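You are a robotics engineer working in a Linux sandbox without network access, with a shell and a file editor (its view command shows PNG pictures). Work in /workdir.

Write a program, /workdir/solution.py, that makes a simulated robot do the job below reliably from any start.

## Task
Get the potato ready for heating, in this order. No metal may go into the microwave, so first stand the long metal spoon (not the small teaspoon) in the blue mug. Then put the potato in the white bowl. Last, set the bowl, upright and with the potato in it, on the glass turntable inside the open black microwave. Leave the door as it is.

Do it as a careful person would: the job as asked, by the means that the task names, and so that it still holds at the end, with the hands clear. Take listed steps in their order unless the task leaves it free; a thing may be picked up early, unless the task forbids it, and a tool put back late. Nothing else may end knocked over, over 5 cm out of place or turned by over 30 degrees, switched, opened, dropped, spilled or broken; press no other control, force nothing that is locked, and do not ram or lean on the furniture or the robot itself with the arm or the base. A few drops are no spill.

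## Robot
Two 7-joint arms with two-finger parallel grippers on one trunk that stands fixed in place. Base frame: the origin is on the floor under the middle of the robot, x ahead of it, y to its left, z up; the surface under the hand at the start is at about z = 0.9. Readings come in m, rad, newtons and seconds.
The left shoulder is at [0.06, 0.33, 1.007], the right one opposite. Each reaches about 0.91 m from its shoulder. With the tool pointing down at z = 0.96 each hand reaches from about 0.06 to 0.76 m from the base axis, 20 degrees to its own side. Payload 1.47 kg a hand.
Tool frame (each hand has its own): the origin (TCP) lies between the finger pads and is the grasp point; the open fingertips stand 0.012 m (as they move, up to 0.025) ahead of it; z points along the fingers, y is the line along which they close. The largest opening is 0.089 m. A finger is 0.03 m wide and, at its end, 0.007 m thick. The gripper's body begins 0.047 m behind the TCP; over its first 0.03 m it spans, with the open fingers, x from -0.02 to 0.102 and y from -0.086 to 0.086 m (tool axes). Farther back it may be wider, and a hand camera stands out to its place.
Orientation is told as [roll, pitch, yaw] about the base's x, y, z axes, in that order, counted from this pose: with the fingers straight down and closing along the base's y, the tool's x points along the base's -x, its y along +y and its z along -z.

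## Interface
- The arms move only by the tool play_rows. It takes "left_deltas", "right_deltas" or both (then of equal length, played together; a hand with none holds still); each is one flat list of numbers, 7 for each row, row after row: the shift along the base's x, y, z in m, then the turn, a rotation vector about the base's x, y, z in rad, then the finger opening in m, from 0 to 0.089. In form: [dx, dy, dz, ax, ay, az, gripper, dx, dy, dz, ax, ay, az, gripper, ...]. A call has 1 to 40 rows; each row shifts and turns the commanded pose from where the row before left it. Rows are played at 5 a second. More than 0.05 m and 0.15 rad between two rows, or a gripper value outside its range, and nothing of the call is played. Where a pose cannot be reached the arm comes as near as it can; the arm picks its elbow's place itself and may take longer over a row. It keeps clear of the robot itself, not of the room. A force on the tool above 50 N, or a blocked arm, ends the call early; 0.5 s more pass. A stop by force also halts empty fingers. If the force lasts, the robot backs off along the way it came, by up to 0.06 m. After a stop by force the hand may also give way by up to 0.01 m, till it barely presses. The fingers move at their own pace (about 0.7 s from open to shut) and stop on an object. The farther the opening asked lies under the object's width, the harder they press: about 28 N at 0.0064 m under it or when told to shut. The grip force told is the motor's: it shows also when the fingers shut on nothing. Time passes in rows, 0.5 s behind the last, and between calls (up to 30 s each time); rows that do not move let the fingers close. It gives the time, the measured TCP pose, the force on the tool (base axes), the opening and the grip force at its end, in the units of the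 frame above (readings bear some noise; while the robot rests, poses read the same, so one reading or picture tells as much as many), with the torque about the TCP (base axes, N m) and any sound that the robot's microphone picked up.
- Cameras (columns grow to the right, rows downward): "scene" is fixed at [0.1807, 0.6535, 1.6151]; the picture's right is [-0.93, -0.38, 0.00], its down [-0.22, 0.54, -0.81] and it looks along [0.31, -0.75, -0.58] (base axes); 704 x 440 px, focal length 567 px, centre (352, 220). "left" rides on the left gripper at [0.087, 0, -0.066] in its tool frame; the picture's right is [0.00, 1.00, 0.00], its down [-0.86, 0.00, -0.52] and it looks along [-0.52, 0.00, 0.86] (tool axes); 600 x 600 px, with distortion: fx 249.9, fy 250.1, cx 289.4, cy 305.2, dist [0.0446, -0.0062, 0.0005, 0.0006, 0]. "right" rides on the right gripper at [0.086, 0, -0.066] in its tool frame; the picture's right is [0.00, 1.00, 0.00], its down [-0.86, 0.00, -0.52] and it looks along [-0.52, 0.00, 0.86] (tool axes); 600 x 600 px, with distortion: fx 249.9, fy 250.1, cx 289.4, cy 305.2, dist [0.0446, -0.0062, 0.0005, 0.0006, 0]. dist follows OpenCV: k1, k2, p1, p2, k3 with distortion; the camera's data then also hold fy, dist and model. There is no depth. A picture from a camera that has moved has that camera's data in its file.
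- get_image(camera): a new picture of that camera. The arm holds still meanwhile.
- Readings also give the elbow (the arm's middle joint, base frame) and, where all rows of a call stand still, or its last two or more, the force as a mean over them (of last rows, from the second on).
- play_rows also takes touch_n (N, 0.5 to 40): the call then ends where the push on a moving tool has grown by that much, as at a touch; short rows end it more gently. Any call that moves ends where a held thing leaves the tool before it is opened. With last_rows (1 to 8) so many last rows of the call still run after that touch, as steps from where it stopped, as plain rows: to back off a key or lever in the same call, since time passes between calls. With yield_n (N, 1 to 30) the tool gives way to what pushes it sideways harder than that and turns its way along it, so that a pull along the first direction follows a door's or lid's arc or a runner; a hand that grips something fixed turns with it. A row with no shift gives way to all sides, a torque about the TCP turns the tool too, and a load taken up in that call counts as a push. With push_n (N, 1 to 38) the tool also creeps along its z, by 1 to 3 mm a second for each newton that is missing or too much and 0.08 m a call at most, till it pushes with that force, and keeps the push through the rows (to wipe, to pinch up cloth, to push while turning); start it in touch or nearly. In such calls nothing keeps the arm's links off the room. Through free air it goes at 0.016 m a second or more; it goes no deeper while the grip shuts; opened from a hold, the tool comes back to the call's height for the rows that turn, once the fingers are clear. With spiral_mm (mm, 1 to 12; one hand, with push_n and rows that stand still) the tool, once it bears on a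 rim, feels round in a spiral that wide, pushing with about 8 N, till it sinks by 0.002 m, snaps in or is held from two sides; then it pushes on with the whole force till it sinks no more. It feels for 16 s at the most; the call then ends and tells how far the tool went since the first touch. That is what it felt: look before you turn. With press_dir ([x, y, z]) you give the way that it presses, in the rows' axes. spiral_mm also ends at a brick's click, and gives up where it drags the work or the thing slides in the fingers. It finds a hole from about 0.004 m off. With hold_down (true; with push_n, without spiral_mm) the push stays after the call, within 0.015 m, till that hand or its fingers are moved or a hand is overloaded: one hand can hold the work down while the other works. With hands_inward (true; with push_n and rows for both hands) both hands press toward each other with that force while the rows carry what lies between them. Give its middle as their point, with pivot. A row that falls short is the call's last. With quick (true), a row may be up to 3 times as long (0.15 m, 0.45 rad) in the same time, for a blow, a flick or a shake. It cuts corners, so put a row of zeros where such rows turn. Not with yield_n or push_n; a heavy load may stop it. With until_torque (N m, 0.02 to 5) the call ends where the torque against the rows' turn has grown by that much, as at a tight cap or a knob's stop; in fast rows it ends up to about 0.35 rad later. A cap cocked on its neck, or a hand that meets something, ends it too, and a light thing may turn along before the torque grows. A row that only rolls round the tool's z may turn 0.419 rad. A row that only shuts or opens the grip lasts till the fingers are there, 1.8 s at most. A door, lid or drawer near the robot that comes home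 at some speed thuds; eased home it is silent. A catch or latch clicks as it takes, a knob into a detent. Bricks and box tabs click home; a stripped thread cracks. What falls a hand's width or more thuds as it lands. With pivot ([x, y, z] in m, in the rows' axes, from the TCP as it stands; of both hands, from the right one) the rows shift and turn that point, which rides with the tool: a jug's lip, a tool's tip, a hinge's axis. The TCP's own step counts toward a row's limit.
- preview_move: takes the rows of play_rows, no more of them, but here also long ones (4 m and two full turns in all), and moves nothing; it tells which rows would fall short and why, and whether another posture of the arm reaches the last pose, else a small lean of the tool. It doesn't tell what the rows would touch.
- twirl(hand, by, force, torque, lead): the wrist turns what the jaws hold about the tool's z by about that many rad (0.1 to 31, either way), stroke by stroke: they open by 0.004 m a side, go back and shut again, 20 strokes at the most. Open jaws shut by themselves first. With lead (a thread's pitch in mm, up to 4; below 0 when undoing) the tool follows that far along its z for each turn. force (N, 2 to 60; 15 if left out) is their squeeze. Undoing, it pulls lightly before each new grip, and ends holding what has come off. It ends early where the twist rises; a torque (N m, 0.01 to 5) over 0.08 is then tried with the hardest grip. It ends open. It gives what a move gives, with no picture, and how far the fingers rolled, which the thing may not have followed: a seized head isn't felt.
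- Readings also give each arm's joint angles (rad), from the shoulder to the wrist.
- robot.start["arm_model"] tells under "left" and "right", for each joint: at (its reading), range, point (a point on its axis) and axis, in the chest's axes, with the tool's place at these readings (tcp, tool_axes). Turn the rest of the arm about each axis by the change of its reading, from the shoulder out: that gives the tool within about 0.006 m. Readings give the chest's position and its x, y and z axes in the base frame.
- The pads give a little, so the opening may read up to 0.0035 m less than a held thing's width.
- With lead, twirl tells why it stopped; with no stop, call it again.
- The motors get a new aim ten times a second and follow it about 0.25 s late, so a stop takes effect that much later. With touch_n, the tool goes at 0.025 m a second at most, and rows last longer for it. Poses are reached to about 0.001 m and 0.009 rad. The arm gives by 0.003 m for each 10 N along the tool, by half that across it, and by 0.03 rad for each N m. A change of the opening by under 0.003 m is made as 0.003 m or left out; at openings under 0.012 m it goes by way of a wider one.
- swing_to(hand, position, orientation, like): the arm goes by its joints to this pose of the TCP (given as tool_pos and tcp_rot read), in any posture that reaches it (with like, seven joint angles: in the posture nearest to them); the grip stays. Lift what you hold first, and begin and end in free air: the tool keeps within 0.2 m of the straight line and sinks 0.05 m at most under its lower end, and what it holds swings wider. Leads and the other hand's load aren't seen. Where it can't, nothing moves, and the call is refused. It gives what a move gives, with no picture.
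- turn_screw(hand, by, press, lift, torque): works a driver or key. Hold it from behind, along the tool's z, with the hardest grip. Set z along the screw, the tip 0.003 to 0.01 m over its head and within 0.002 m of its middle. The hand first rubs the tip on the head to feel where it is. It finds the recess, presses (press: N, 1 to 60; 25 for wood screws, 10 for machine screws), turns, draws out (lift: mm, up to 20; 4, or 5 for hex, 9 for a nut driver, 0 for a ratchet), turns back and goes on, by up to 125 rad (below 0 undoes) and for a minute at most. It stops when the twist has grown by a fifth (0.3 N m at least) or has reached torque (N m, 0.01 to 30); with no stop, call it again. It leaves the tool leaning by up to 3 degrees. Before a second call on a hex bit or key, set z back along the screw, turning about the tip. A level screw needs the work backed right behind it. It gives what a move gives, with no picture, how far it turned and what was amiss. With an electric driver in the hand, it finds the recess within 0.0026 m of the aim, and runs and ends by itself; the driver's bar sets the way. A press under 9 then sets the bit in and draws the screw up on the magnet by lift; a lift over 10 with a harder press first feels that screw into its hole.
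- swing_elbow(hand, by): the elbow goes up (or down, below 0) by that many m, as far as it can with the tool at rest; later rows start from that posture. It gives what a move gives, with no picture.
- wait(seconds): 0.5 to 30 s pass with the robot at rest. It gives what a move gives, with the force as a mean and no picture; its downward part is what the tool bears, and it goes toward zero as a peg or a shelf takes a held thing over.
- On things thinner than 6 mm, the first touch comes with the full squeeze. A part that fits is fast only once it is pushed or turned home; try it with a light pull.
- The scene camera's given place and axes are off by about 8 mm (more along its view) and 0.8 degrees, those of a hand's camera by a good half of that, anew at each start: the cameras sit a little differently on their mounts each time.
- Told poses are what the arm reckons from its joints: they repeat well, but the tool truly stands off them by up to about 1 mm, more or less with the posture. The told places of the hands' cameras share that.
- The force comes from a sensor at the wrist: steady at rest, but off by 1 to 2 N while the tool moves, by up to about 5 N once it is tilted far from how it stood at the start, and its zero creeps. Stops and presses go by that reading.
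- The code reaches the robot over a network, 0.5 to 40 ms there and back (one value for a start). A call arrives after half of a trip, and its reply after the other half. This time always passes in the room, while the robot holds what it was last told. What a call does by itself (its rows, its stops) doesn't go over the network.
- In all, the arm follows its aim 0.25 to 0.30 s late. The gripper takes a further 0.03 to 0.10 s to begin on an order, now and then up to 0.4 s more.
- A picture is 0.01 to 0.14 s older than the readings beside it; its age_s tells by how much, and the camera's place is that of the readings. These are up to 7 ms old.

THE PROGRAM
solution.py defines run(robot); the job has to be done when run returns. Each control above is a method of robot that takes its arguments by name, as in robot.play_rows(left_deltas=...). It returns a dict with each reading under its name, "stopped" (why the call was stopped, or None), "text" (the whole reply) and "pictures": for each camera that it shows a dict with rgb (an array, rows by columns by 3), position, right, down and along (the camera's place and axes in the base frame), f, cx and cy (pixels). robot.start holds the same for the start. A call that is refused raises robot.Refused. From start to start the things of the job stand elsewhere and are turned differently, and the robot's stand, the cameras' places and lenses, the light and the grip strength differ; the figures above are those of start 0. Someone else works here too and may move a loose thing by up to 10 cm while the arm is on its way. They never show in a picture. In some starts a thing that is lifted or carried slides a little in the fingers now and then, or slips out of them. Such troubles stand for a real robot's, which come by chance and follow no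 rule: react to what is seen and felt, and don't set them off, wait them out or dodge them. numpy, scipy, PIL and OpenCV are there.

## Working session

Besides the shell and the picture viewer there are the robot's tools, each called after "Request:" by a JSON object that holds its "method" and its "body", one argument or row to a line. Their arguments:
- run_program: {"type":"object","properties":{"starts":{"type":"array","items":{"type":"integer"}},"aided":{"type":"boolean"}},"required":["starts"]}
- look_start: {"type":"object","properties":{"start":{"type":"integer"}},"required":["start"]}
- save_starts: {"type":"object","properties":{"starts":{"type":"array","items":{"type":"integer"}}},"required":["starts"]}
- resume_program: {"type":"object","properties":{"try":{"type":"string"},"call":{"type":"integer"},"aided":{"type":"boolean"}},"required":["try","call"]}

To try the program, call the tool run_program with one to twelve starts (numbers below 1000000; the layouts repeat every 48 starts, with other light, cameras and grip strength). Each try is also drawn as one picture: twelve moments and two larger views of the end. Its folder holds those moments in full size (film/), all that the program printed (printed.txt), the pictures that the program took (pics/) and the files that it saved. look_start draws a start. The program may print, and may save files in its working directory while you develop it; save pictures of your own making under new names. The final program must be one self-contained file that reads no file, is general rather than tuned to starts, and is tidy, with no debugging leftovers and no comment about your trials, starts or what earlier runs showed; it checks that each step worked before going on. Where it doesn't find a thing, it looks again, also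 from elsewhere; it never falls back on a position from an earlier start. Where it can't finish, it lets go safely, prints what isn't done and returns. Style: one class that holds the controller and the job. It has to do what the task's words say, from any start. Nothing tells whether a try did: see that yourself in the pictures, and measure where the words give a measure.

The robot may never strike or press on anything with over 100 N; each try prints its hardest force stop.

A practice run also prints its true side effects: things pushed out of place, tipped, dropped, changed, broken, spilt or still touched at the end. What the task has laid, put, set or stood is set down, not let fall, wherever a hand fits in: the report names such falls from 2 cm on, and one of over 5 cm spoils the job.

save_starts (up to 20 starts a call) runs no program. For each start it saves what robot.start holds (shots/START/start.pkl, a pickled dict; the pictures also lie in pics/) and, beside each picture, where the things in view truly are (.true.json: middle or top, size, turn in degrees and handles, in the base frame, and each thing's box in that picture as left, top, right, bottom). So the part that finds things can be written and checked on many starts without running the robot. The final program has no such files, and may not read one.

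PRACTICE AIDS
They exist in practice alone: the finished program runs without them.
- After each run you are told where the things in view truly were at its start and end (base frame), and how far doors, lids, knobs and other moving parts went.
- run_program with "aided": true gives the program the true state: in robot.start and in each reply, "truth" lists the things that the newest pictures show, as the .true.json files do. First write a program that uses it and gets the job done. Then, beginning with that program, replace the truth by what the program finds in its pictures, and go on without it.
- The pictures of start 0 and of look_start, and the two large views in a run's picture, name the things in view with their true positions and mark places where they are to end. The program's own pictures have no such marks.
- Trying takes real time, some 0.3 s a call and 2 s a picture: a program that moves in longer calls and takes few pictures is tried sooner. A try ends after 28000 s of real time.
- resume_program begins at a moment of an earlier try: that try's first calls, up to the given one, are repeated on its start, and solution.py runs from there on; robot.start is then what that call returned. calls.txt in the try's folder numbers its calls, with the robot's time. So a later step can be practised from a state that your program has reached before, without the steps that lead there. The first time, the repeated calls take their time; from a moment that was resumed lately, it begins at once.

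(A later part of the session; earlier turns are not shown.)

Request:
{"method": "run_program", "body": {
  "starts": [30033,30035,30036,30037,30038,30039,30040,30041,30042,30005]
}}

```text
start 30033: the program ran to its end; ended at 211 s after 112 calls; force stops 0; side effects: none; picture: runs/037_start30033/film.png
truly, at the start (base frame, m): spoon middle [0.475, -0.064, 0.959], turned -81.0 degrees; mug middle [0.306, -0.008, 0.947], turned -81.0 degrees; potato middle [0.227, -0.321, 0.926], turned 92.0 degrees; cereal bowl middle [0.48, -0.12, 0.934], turned -90.0 degrees; microwave cavity top [0.873, -0.28, 0.965], turned -106.0 degrees; microwave door middle [0.611, 0.012, 1.042], turned to 100.0 degrees (shut 0.0, open 100.0); phone charger middle [0.816, -0.087, 1.186], turned -16.0 degrees; thaw by time key middle [0.652, -0.443, 1.101], slid to -0.0 (shut 0.0, open 0.001); popcorn key middle [0.654, -0.439, 1.081], slid to -0.0 (shut 0.0, open 0.001); thaw by weight key middle [0.644, -0.474, 1.101], slid to -0.0 (shut 0.0, open 0.001)
truly, at the end (base frame, m): spoon middle [0.296, 0.038, 0.984], turned -75.0 degrees; mug middle [0.306, -0.008, 0.947], turned -81.0 degrees; potato middle [0.872, -0.276, 0.999], turned 122.0 degrees; cereal bowl middle [0.871, -0.277, 0.999], turned -135.0 degrees; microwave door middle [0.611, 0.012, 1.042], turned to 100.0 degrees (shut 0.0, open 100.0)
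truly, parts that move: microwave door turns from 0 (shut) to 100 (open) degrees: 100 at the start, 100 to 100 on the way, 100 at the end; thaw by time key slides from 0 (shut) to 1 (open) mm: -0 at the start, -0 to -0 on the way, -0 at the end; popcorn key slides from 0 (shut) to 1 (open) mm: -0 at the start, -0 to -0 on the way, -0 at the end; thaw by weight key slides from 0 (shut) to 1 (open) mm: -0 at the start, -0 to -0 on the way, -0 at the end; mixed vegetables key slides from 0 (shut) to 1 (open) mm: -0 at the start, -0 to -0 on the way, -0 at the end; baked potato key slides from 0 (shut) to 1 (open) mm: -0 at the start, -0 to -0 on the way, -0 at the end; hot drink key slides from 0 (shut) to 1 (open) mm: -0 at the start, -0 to -0 on the way, -0 at the end; ten min key slides from 0 (shut) to 1 (open) mm: -0 at the start, -0 to -0 on the way, -0 at the end
Done: the spoon stands in the mug, and the bowl with the potato on the turntable.

start 30035: the program ran to its end; ended at 206 s after 100 calls; force stops 0; side effects: none; picture: runs/037_start30035/film.png
truly, at the start (base frame, m): spoon middle [0.525, -0.014, 0.959], turned -81.0 degrees; mug middle [0.353, 0.042, 0.947], turned -70.0 degrees; potato middle [0.429, -0.272, 0.926], turned -56.0 degrees; cereal bowl middle [0.53, -0.07, 0.934], turned -90.0 degrees; microwave cavity top [0.923, -0.23, 0.965], turned -106.0 degrees; microwave door middle [0.661, 0.062, 1.042], turned to 100.0 degrees (shut 0.0, open 100.0); phone charger middle [0.866, -0.038, 1.186], turned -16.0 degrees; bun top middle [0.651, 0.35, 0.95]
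truly, at the end (base frame, m): spoon middle [0.34, 0.085, 0.982], turned -74.0 degrees; mug middle [0.353, 0.042, 0.947], turned -70.0 degrees; potato middle [0.917, -0.228, 0.999], turned -70.0 degrees; cereal bowl middle [0.919, -0.228, 0.999], turned -149.0 degrees; microwave door middle [0.661, 0.062, 1.042], turned to 100.0 degrees (shut 0.0, open 100.0)
truly, parts that move: microwave door turns from 0 (shut) to 100 (open) degrees: 100 at the start, 100 to 100 on the way, 100 at the end; thaw by time key slides from 0 (shut) to 1 (open) mm: -0 at the start, -0 to -0 on the way, -0 at the end; popcorn key slides from 0 (shut) to 1 (open) mm: -0 at the start, -0 to -0 on the way, -0 at the end; thaw by weight key slides from 0 (shut) to 1 (open) mm: -0 at the start, -0 to -0 on the way, -0 at the end; baked potato key slides from 0 (shut) to 1 (open) mm: -0 at the start, -0 to -0 on the way, -0 at the end; mixed vegetables key slides from 0 (shut) to 1 (open) mm: -0 at the start, -0 to -0 on the way, -0 at the end; pizza key slides from 0 (shut) to 1 (open) mm: -0 at the start, -0 to -0 on the way, -0 at the end; hot drink key slides from 0 (shut) to 1 (open) mm: -0 at the start, -0 to -0 on the way, -0 at the end
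Done: the spoon stands in the mug, and the bowl with the potato on the turntable.

start 30036: the program ran to its end; ended at 213 s after 101 calls; force stops 0; side effects: none; picture: runs/037_start30036/film.png
truly, at the start (base frame, m): spoon middle [0.525, -0.014, 0.959], turned -81.0 degrees; mug middle [0.337, 0.027, 0.947], turned 64.0 degrees; potato middle [0.505, -0.25, 0.926], turned -148.0 degrees; cereal bowl middle [0.53, -0.07, 0.934], turned -90.0 degrees; microwave cavity top [0.923, -0.23, 0.965], turned -106.0 degrees; microwave door middle [0.661, 0.062, 1.042], turned to 100.0 degrees (shut 0.0, open 100.0); thaw by time key middle [0.702, -0.393, 1.101], slid to -0.0 (shut 0.0, open 0.001); bun top middle [0.651, 0.35, 0.95]; popcorn key middle [0.704, -0.389, 1.081], slid to -0.0 (shut 0.0, open 0.001); thaw by weight key middle [0.694, -0.424, 1.101], slid to -0.0 (shut 0.0, open 0.001); baked potato key middle [0.698, -0.409, 1.081], slid to -0.0 (shut 0.0, open 0.001); beef patty middle [0.651, 0.347, 0.928]; mixed vegetables key middle [0.704, -0.389, 1.065], slid to -0.0 (shut 0.0, open 0.001); hot drink key middle [0.698, -0.409, 1.065], slid to -0.0 (shut 0.0, open 0.001)
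truly, at the end (base frame, m): spoon middle [0.323, 0.037, 0.983], turned -74.0 degrees; mug middle [0.337, 0.027, 0.947], turned 64.0 degrees; potato middle [0.922, -0.231, 0.999], turned 121.0 degrees; cereal bowl middle [0.92, -0.232, 0.999], turned -136.0 degrees; microwave door middle [0.661, 0.062, 1.042], turned to 100.0 degrees (shut 0.0, open 100.0)
truly, parts that move: microwave door turns from 0 (shut) to 100 (open) degrees: 100 at the start, 100 to 100 on the way, 100 at the end; thaw by time key slides from 0 (shut) to 1 (open) mm: -0 at the start, -0 to -0 on the way, -0 at the end; popcorn key slides from 0 (shut) to 1 (open) mm: -0 at the start, -0 to -0 on the way, -0 at the end; thaw by weight key slides from 0 (shut) to 1 (open) mm: -0 at the start, -0 to -0 on the way, -0 at the end; baked potato key slides from 0 (shut) to 1 (open) mm: -0 at the start, -0 to -0 on the way, -0 at the end; mixed vegetables key slides from 0 (shut) to 1 (open) mm: -0 at the start, -0 to -0 on the way, -0 at the end; hot drink key slides from 0 (shut) to 1 (open) mm: -0 at the start, -0 to -0 on the way, -0 at the end; ten min key slides from 0 (shut) to 1 (open) mm: -0 at the start, -0 to -0 on the way, -0 at the end
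Done: the spoon stands in the mug, and the bowl with the potato on the turntable.

start 30037: the program ran to its end; ended at 216 s after 103 calls; force stops 0; side effects: none; picture: runs/037_start30037/film.png
truly, at the start (base frame, m): spoon middle [0.525, 0.036, 0.959], turned -81.0 degrees; mug middle [0.42, 0.15, 0.947], turned -77.0 degrees; potato middle [0.355, -0.018, 0.926], turned -67.0 degrees; cereal bowl middle [0.53, -0.02, 0.934], turned -90.0 degrees; microwave cavity top [0.923, -0.18, 0.965], turned -106.0 degrees; microwave door middle [0.661, 0.112, 1.042], turned to 100.0 degrees (shut 0.0, open 100.0)
truly, at the end (base frame, m): spoon middle [0.41, 0.193, 0.983], turned -71.0 degrees; mug middle [0.42, 0.15, 0.947], turned -77.0 degrees; potato middle [0.921, -0.176, 0.999], turned -74.0 degrees; cereal bowl middle [0.921, -0.177, 0.999], turned -150.0 degrees; microwave door middle [0.661, 0.112, 1.042], turned to 100.0 degrees (shut 0.0, open 100.0)
truly, parts that move: microwave door turns from 0 (shut) to 100 (open) degrees: 100 at the start, 100 to 100 on the way, 100 at the end; thaw by time key slides from 0 (shut) to 1 (open) mm: -0 at the start, -0 to -0 on the way, -0 at the end; popcorn key slides from 0 (shut) to 1 (open) mm: -0 at the start, -0 to -0 on the way, -0 at the end; thaw by weight key slides from 0 (shut) to 1 (open) mm: -0 at the start, -0 to -0 on the way, -0 at the end; mixed vegetables key slides from 0 (shut) to 1 (open) mm: -0 at the start, -0 to -0 on the way, -0 at the end; ten min key slides from 0 (shut) to 1 (open) mm: -0 at the start, -0 to -0 on the way, -0 at the end; one min key slides from 0 (shut) to 1 (open) mm: -0 at the start, -0 to -0 on the way, -0 at the end; ten sec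 key slides from 0 (shut) to 1 (open) mm: -0 at the start, -0 to -0 on the way, -0 at the end
Done: the spoon stands in the mug, and the bowl with the potato on the turntable.

start 30038: the program ran to its end; ended at 220 s after 118 calls; force stops 0; side effects: none; picture: runs/037_start30038/film.png
truly, at the start (base frame, m): spoon middle [0.525, -0.014, 0.959], turned -81.0 degrees; mug middle [0.428, 0.087, 0.947], turned 75.0 degrees; potato middle [0.33, -0.273, 0.926], turned 71.0 degrees; cereal bowl middle [0.53, -0.07, 0.934], turned -90.0 degrees; microwave cavity top [0.923, -0.23, 0.965], turned -106.0 degrees; microwave door middle [0.661, 0.062, 1.042], turned to 100.0 degrees (shut 0.0, open 100.0); thaw by time key middle [0.702, -0.394, 1.101], slid to -0.0 (shut 0.0, open 0.001); thaw by weight key middle [0.693, -0.424, 1.101], slid to -0.0 (shut 0.0, open 0.001); popcorn key middle [0.704, -0.389, 1.081], slid to -0.0 (shut 0.0, open 0.001); baked potato key middle [0.698, -0.409, 1.081], slid to -0.0 (shut 0.0, open 0.001); mixed vegetables key middle [0.704, -0.389, 1.065], slid to -0.0 (shut 0.0, open 0.001)
truly, at the end (base frame, m): spoon middle [0.405, 0.09, 0.982], turned -45.0 degrees; mug middle [0.428, 0.087, 0.947], turned 75.0 degrees; potato middle [0.918, -0.228, 0.999], turned -72.0 degrees; cereal bowl middle [0.921, -0.228, 0.999], turned -150.0 degrees; microwave door middle [0.661, 0.062, 1.042], turned to 100.0 degrees (shut 0.0, open 100.0)
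truly, parts that move: microwave door turns from 0 (shut) to 100 (open) degrees: 100 at the start, 100 to 100 on the way, 100 at the end; thaw by time key slides from 0 (shut) to 1 (open) mm: -0 at the start, -0 to -0 on the way, -0 at the end; thaw by weight key slides from 0 (shut) to 1 (open) mm: -0 at the start, -0 to -0 on the way, -0 at the end; popcorn key slides from 0 (shut) to 1 (open) mm: -0 at the start, -0 to -0 on the way, -0 at the end; baked potato key slides from 0 (shut) to 1 (open) mm: -0 at the start, -0 to -0 on the way, -0 at the end; mixed vegetables key slides from 0 (shut) to 1 (open) mm: -0 at the start, -0 to -0 on the way, -0 at the end; pizza key slides from 0 (shut) to 1 (open) mm: -0 at the start, -0 to -0 on the way, -0 at the end; hot drink key slides from 0 (shut) to 1 (open) mm: -0 at the start, -0 to -0 on the way, -0 at the end
Done: the spoon stands in the mug, and the bowl with the potato on the turntable.

start 30039: the program ran to its end; ended at 225 s after 117 calls; force stops 0; side effects: none; picture: runs/037_start30039/film.png
truly, at the start (base frame, m): spoon middle [0.525, -0.014, 0.959], turned -81.0 degrees; mug middle [0.301, 0.106, 0.947], turned -164.0 degrees; potato middle [0.398, -0.238, 0.926], turned 21.0 degrees; cereal bowl middle [0.53, -0.07, 0.934], turned -90.0 degrees; microwave cavity top [0.923, -0.23, 0.965], turned -106.0 degrees; microwave door middle [0.661, 0.062, 1.042], turned to 100.0 degrees (shut 0.0, open 100.0); thaw by time key middle [0.702, -0.393, 1.101], slid to -0.0 (shut 0.0, open 0.001); thaw by weight key middle [0.694, -0.424, 1.101], slid to -0.0 (shut 0.0, open 0.001); popcorn key middle [0.704, -0.389, 1.081], slid to -0.0 (shut 0.0, open 0.001); baked potato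 key middle [0.698, -0.409, 1.081], slid to -0.0 (shut 0.0, open 0.001); mixed vegetables key middle [0.704, -0.389, 1.065], slid to -0.0 (shut 0.0, open 0.001); pizza key middle [0.692, -0.429, 1.081], slid to -0.0 (shut 0.0, open 0.001)
truly, at the end (base frame, m): spoon middle [0.312, 0.138, 0.983], turned -75.0 degrees; mug middle [0.301, 0.106, 0.947], turned -164.0 degrees; potato middle [0.918, -0.228, 0.999], turned -72.0 degrees; cereal bowl middle [0.92, -0.229, 0.999], turned -152.0 degrees; microwave door middle [0.661, 0.062, 1.042], turned to 100.0 degrees (shut 0.0, open 100.0)
truly, parts that move: microwave door turns from 0 (shut) to 100 (open) degrees: 100 at the start, 100 to 100 on the way, 100 at the end; thaw by time key slides from 0 (shut) to 1 (open) mm: -0 at the start, -0 to -0 on the way, -0 at the end; thaw by weight key slides from 0 (shut) to 1 (open) mm: -0 at the start, -0 to -0 on the way, -0 at the end; popcorn key slides from 0 (shut) to 1 (open) mm: -0 at the start, -0 to -0 on the way, -0 at the end; baked potato key slides from 0 (shut) to 1 (open) mm: -0 at the start, -0 to -0 on the way, -0 at the end; mixed vegetables key slides from 0 (shut) to 1 (open) mm: -0 at the start, -0 to -0 on the way, -0 at the end; pizza key slides from 0 (shut) to 1 (open) mm: -0 at the start, -0 to -0 on the way, -0 at the end; hot drink key slides from 0 (shut) to 1 (open) mm: -0 at the start, -0 to -0 on the way, -0 at the end
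Done: the spoon stands in the mug, and the bowl with the potato on the turntable.

start 30040: the program ran to its end; ended at 227 s after 124 calls; force stops 0; side effects: none; picture: runs/037_start30040/film.png
truly, at the start (base frame, m): spoon middle [0.525, -0.064, 0.959], turned -81.0 degrees; mug middle [0.32, -0.029, 0.947], turned 27.0 degrees; potato middle [0.326, -0.27, 0.926], turned -138.0 degrees; cereal bowl middle [0.53, -0.12, 0.934], turned -90.0 degrees; microwave cavity top [0.923, -0.28, 0.965], turned -106.0 degrees; microwave door middle [0.661, 0.012, 1.042], turned to 100.0 degrees (shut 0.0, open 100.0); bun top middle [0.651, 0.3, 0.95]
truly, at the end (base frame, m): spoon middle [0.299, -0.011, 0.983], turned -75.0 degrees; mug middle [0.32, -0.029, 0.947], turned 27.0 degrees; potato middle [0.92, -0.278, 0.999], turned 111.0 degrees; cereal bowl middle [0.919, -0.278, 0.999], turned -148.0 degrees; microwave door middle [0.661, 0.012, 1.042], turned to 100.0 degrees (shut 0.0, open 100.0)
truly, parts that move: microwave door turns from 0 (shut) to 100 (open) degrees: 100 at the start, 100 to 100 on the way, 100 at the end; thaw by time key slides from 0 (shut) to 1 (open) mm: -0 at the start, -0 to -0 on the way, -0 at the end; popcorn key slides from 0 (shut) to 1 (open) mm: -0 at the start, -0 to -0 on the way, -0 at the end; mixed vegetables key slides from 0 (shut) to 1 (open) mm: -0 at the start, -0 to -0 on the way, -0 at the end; thaw by weight key slides from 0 (shut) to 1 (open) mm: -0 at the start, -0 to -0 on the way, -0 at the end; baked potato key slides from 0 (shut) to 1 (open) mm: -0 at the start, -0 to -0 on the way, -0 at the end; ten min key slides from 0 (shut) to 1 (open) mm: -0 at the start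, -0 to -0 on the way, -0 at the end; hot drink key slides from 0 (shut) to 1 (open) mm: -0 at the start, -0 to -0 on the way, -0 at the end
Done: the spoon stands in the mug, and the bowl with the potato on the turntable.

start 30041: the program ran to its end; ended at 230 s after 121 calls; force stops 0; side effects: none; picture: runs/037_start30041/film.png
truly, at the start (base frame, m): spoon middle [0.525, -0.014, 0.959], turned -81.0 degrees; mug middle [0.305, 0.068, 0.947], turned 150.0 degrees; potato middle [0.329, -0.117, 0.926], turned -139.0 degrees; cereal bowl middle [0.53, -0.07, 0.934], turned -90.0 degrees; microwave cavity top [0.923, -0.23, 0.965], turned -106.0 degrees; microwave door middle [0.661, 0.062, 1.042], turned to 100.0 degrees (shut 0.0, open 100.0)
truly, at the end (base frame, m): spoon middle [0.313, 0.085, 0.982], turned -75.0 degrees; mug middle [0.305, 0.068, 0.947], turned 149.0 degrees; potato middle [0.918, -0.226, 0.999], turned 113.0 degrees; cereal bowl middle [0.918, -0.227, 0.999], turned -147.0 degrees; microwave door middle [0.661, 0.062, 1.042], turned to 100.0 degrees (shut 0.0, open 100.0)
truly, parts that move: microwave door turns from 0 (shut) to 100 (open) degrees: 100 at the start, 100 to 100 on the way, 100 at the end; thaw by time key slides from 0 (shut) to 1 (open) mm: -0 at the start, -0 to -0 on the way, -0 at the end; popcorn key slides from 0 (shut) to 1 (open) mm: -0 at the start, -0 to -0 on the way, -0 at the end; thaw by weight key slides from 0 (shut) to 1 (open) mm: -0 at the start, -0 to -0 on the way, -0 at the end; mixed vegetables key slides from 0 (shut) to 1 (open) mm: -0 at the start, -0 to -0 on the way, -0 at the end; ten min key slides from 0 (shut) to 1 (open) mm: -0 at the start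, -0 to -0 on the way, -0 at the end; one min key slides from 0 (shut) to 1 (open) mm: -0 at the start, -0 to -0 on the way, -0 at the end; ten sec key slides from 0 (shut) to 1 (open) mm: -0 at the start, -0 to -0 on the way, -0 at the end
Done: the spoon stands in the mug, and the bowl with the potato on the turntable.

start 30042: the program ran to its end; ended at 225 s after 117 calls; force stops 0; side effects: none; picture: runs/037_start30042/film.png
truly, at the start (base frame, m): spoon middle [0.525, -0.014, 0.959], turned -81.0 degrees; mug middle [0.342, 0.063, 0.947], turned 124.0 degrees; potato middle [0.412, -0.242, 0.926], turned 9.0 degrees; cereal bowl middle [0.53, -0.07, 0.934], turned -90.0 degrees; microwave cavity top [0.923, -0.23, 0.965], turned -106.0 degrees; microwave door middle [0.661, 0.062, 1.042], turned to 100.0 degrees (shut 0.0, open 100.0); phone charger middle [0.866, -0.037, 1.186], turned -16.0 degrees
truly, at the end (base frame, m): spoon middle [0.345, 0.075, 0.983], turned -75.0 degrees; mug middle [0.342, 0.063, 0.947], turned 124.0 degrees; potato middle [0.919, -0.228, 0.999], turned -73.0 degrees; cereal bowl middle [0.92, -0.229, 0.999], turned -151.0 degrees; microwave door middle [0.661, 0.062, 1.042], turned to 100.0 degrees (shut 0.0, open 100.0)
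truly, parts that move: microwave door turns from 0 (shut) to 100 (open) degrees: 100 at the start, 100 to 100 on the way, 100 at the end; thaw by time key slides from 0 (shut) to 1 (open) mm: -0 at the start, -0 to -0 on the way, -0 at the end; popcorn key slides from 0 (shut) to 1 (open) mm: -0 at the start, -0 to -0 on the way, -0 at the end; thaw by weight key slides from 0 (shut) to 1 (open) mm: -0 at the start, -0 to -0 on the way, -0 at the end; baked potato key slides from 0 (shut) to 1 (open) mm: -0 at the start, -0 to -0 on the way, -0 at the end; mixed vegetables key slides from 0 (shut) to 1 (open) mm: -0 at the start, -0 to -0 on the way, -0 at the end; pizza key slides from 0 (shut) to 1 (open) mm: -0 at the start, -0 to -0 on the way, -0 at the end; hot drink key slides from 0 (shut) to 1 (open) mm: -0 at the start, -0 to -0 on the way, -0 at the end
Done: the spoon stands in the mug, and the bowl with the potato on the turntable.

start 30005: the program ran to its end; ended at 199 s after 94 calls; force stops 0; side effects: none; picture: runs/037_start30005/film.png
truly, at the start (base frame, m): spoon middle [0.525, 0.036, 0.959], turned -81.0 degrees; mug middle [0.321, 0.095, 0.947], turned 103.0 degrees; potato middle [0.402, -0.186, 0.926], turned 174.0 degrees; cereal bowl middle [0.53, -0.02, 0.934], turned -90.0 degrees; microwave cavity top [0.923, -0.18, 0.965], turned -106.0 degrees; thaw by time key middle [0.702, -0.343, 1.101], slid to -0.0 (shut 0.0, open 0.001); thaw by weight key middle [0.694, -0.374, 1.101], slid to -0.0 (shut 0.0, open 0.001); popcorn key middle [0.704, -0.339, 1.081], slid to -0.0 (shut 0.0, open 0.001); baked potato key middle [0.698, -0.359, 1.081], slid to -0.0 (shut 0.0, open 0.001); mixed vegetables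 key middle [0.704, -0.339, 1.065], slid to -0.0 (shut 0.0, open 0.001); pizza key middle [0.692, -0.379, 1.081], slid to -0.0 (shut 0.0, open 0.001); hot drink key middle [0.698, -0.359, 1.065], slid to -0.0 (shut 0.0, open 0.001); ready meal key middle [0.692, -0.379, 1.065], slid to -0.0 (shut 0.0, open 0.001); ten min key middle [0.704, -0.338, 1.046], slid to -0.0 (shut 0.0, open 0.001); one min key middle [0.698, -0.359, 1.046], slid to -0.0 (shut 0.0, open 0.001); ten sec key middle [0.692, -0.379, 1.046], slid to -0.0 (shut 0.0, open 0.001)
truly, at the end (base frame, m): spoon middle [0.318, 0.104, 0.982], turned -73.0 degrees; mug middle [0.321, 0.095, 0.947], turned 103.0 degrees; potato middle [0.923, -0.175, 0.999], turned 126.0 degrees; cereal bowl middle [0.922, -0.178, 0.999], turned -133.0 degrees; microwave door middle [0.661, 0.112, 1.042], turned to 100.0 degrees (shut 0.0, open 100.0)
truly, parts that move: thaw by time key slides from 0 (shut) to 1 (open) mm: -0 at the start, -0 to -0 on the way, -0 at the end; thaw by weight key slides from 0 (shut) to 1 (open) mm: -0 at the start, -0 to -0 on the way, -0 at the end; popcorn key slides from 0 (shut) to 1 (open) mm: -0 at the start, -0 to -0 on the way, -0 at the end; baked potato key slides from 0 (shut) to 1 (open) mm: -0 at the start, -0 to -0 on the way, -0 at the end; mixed vegetables key slides from 0 (shut) to 1 (open) mm: -0 at the start, -0 to -0 on the way, -0 at the end; pizza key slides from 0 (shut) to 1 (open) mm: -0 at the start, -0 to -0 on the way, -0 at the end; hot drink key slides from 0 (shut) to 1 (open) mm: -0 at the start, -0 to -0 on the way, -0 at the end; ready meal key slides from 0 (shut) to 1 (open) mm: -0 at the start, -0 to -0 on the way, -0 at the end
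Done: the spoon stands in the mug, and the bowl with the potato on the turntable.
```

```bash
cd /workdir; cmp solution.py dev/solution_clean_v2.py && echo identical; wc -l solution.py; python3 -c "import ast;ast.parse(open('solution.py').read());print('parses')"; grep -nE "open\(|pickle|truth|imwrite|\.save\(" solution.py | head; grep -nE "^class |^def " solution.py; ls
```

```text
identical
1504 solution.py
parses
67:class Setback(Exception):
73:def norm(v):
77:def unit(v):
82:def turn(axis, degrees):
87:def level(degrees):
92:def heading_of(v):
96:def at_height(point, z):
100:def axes(z, x):
107:def hand_axes(heading, tilt=0.0, roll=0.0):
112:def heading_at(pose):
116:def apart(first, second):
121:def raised(pose, by):
125:def drawn_back(pose, by):
129:def turn_between(first, second):
133:def placed(points, pose):
139:def joined(outer, inner):
144:def inverse(pose):
148:def nudged(pose, twist):
153:def in_steps(poses, shift=0.012, angle=0.08):
165:def ring(radius, count):
170:def lathe(profile, count):
174:def grid(*ranges):
178:def finger_points(opening):
189:def hand_parts(opening):
197:def hand_points(opening):
217:def box(origin, heading, low, high):
226:def cylinder(centre, radius, top):
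233:def capsule(first, second, radius):
240:def balls(centres, radii):
247:def bowl_shell(foot):
258:def opening_points(margin, count):
265:def spoon_points(rows):
271:def potato_points():
276:def shape_of(points, play, slack, needed, convex=True, colour=None, sides=None, sign=None):
311:def view_of(picture, mount, hidden):
329:def colours_of(rgb):
340:def grain_of(rgb):
347:def doubled(directions):
352:def eye(view):
357:def project(view, points):
362:def pixels_for(view, length, place):
367:def sample(image, pixels):
372:def blank_out(view, loop, width):
380:def in_sight(view, points, name):
392:def likeness(view, shape, poses):
409:def signs(view, shape, poses):
418:def outline(view, shape, pose, count=64):
434:def edges(view, name, pose, reach):
458:def misses(found, pose):
463:def fitted(views, name, start):
485:def search(views, name, poses, count=5):
501:def floor_grid(xs, ys, step, z):
505:def upright_poses(places, headings=(0,)):
509:def mug_handle(views, foot):
523:def spoon_at(tips, headings, slopes, rolls=0):
529:def spoon_in_bowl(foot):
538:def spoon_in_mug(foot):
546:def handle_likeness(view, mug, poses):
563:def slid_poses(tool, held):
572:def sagged_poses(tool, held):
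581:def potato_shows(view, foot):
593:class PotatoJob:
1503:def run(robot):
dev
pics
runs
shots
solution.py
solution_dev_019.py
src
src_aided_v1
start0
```

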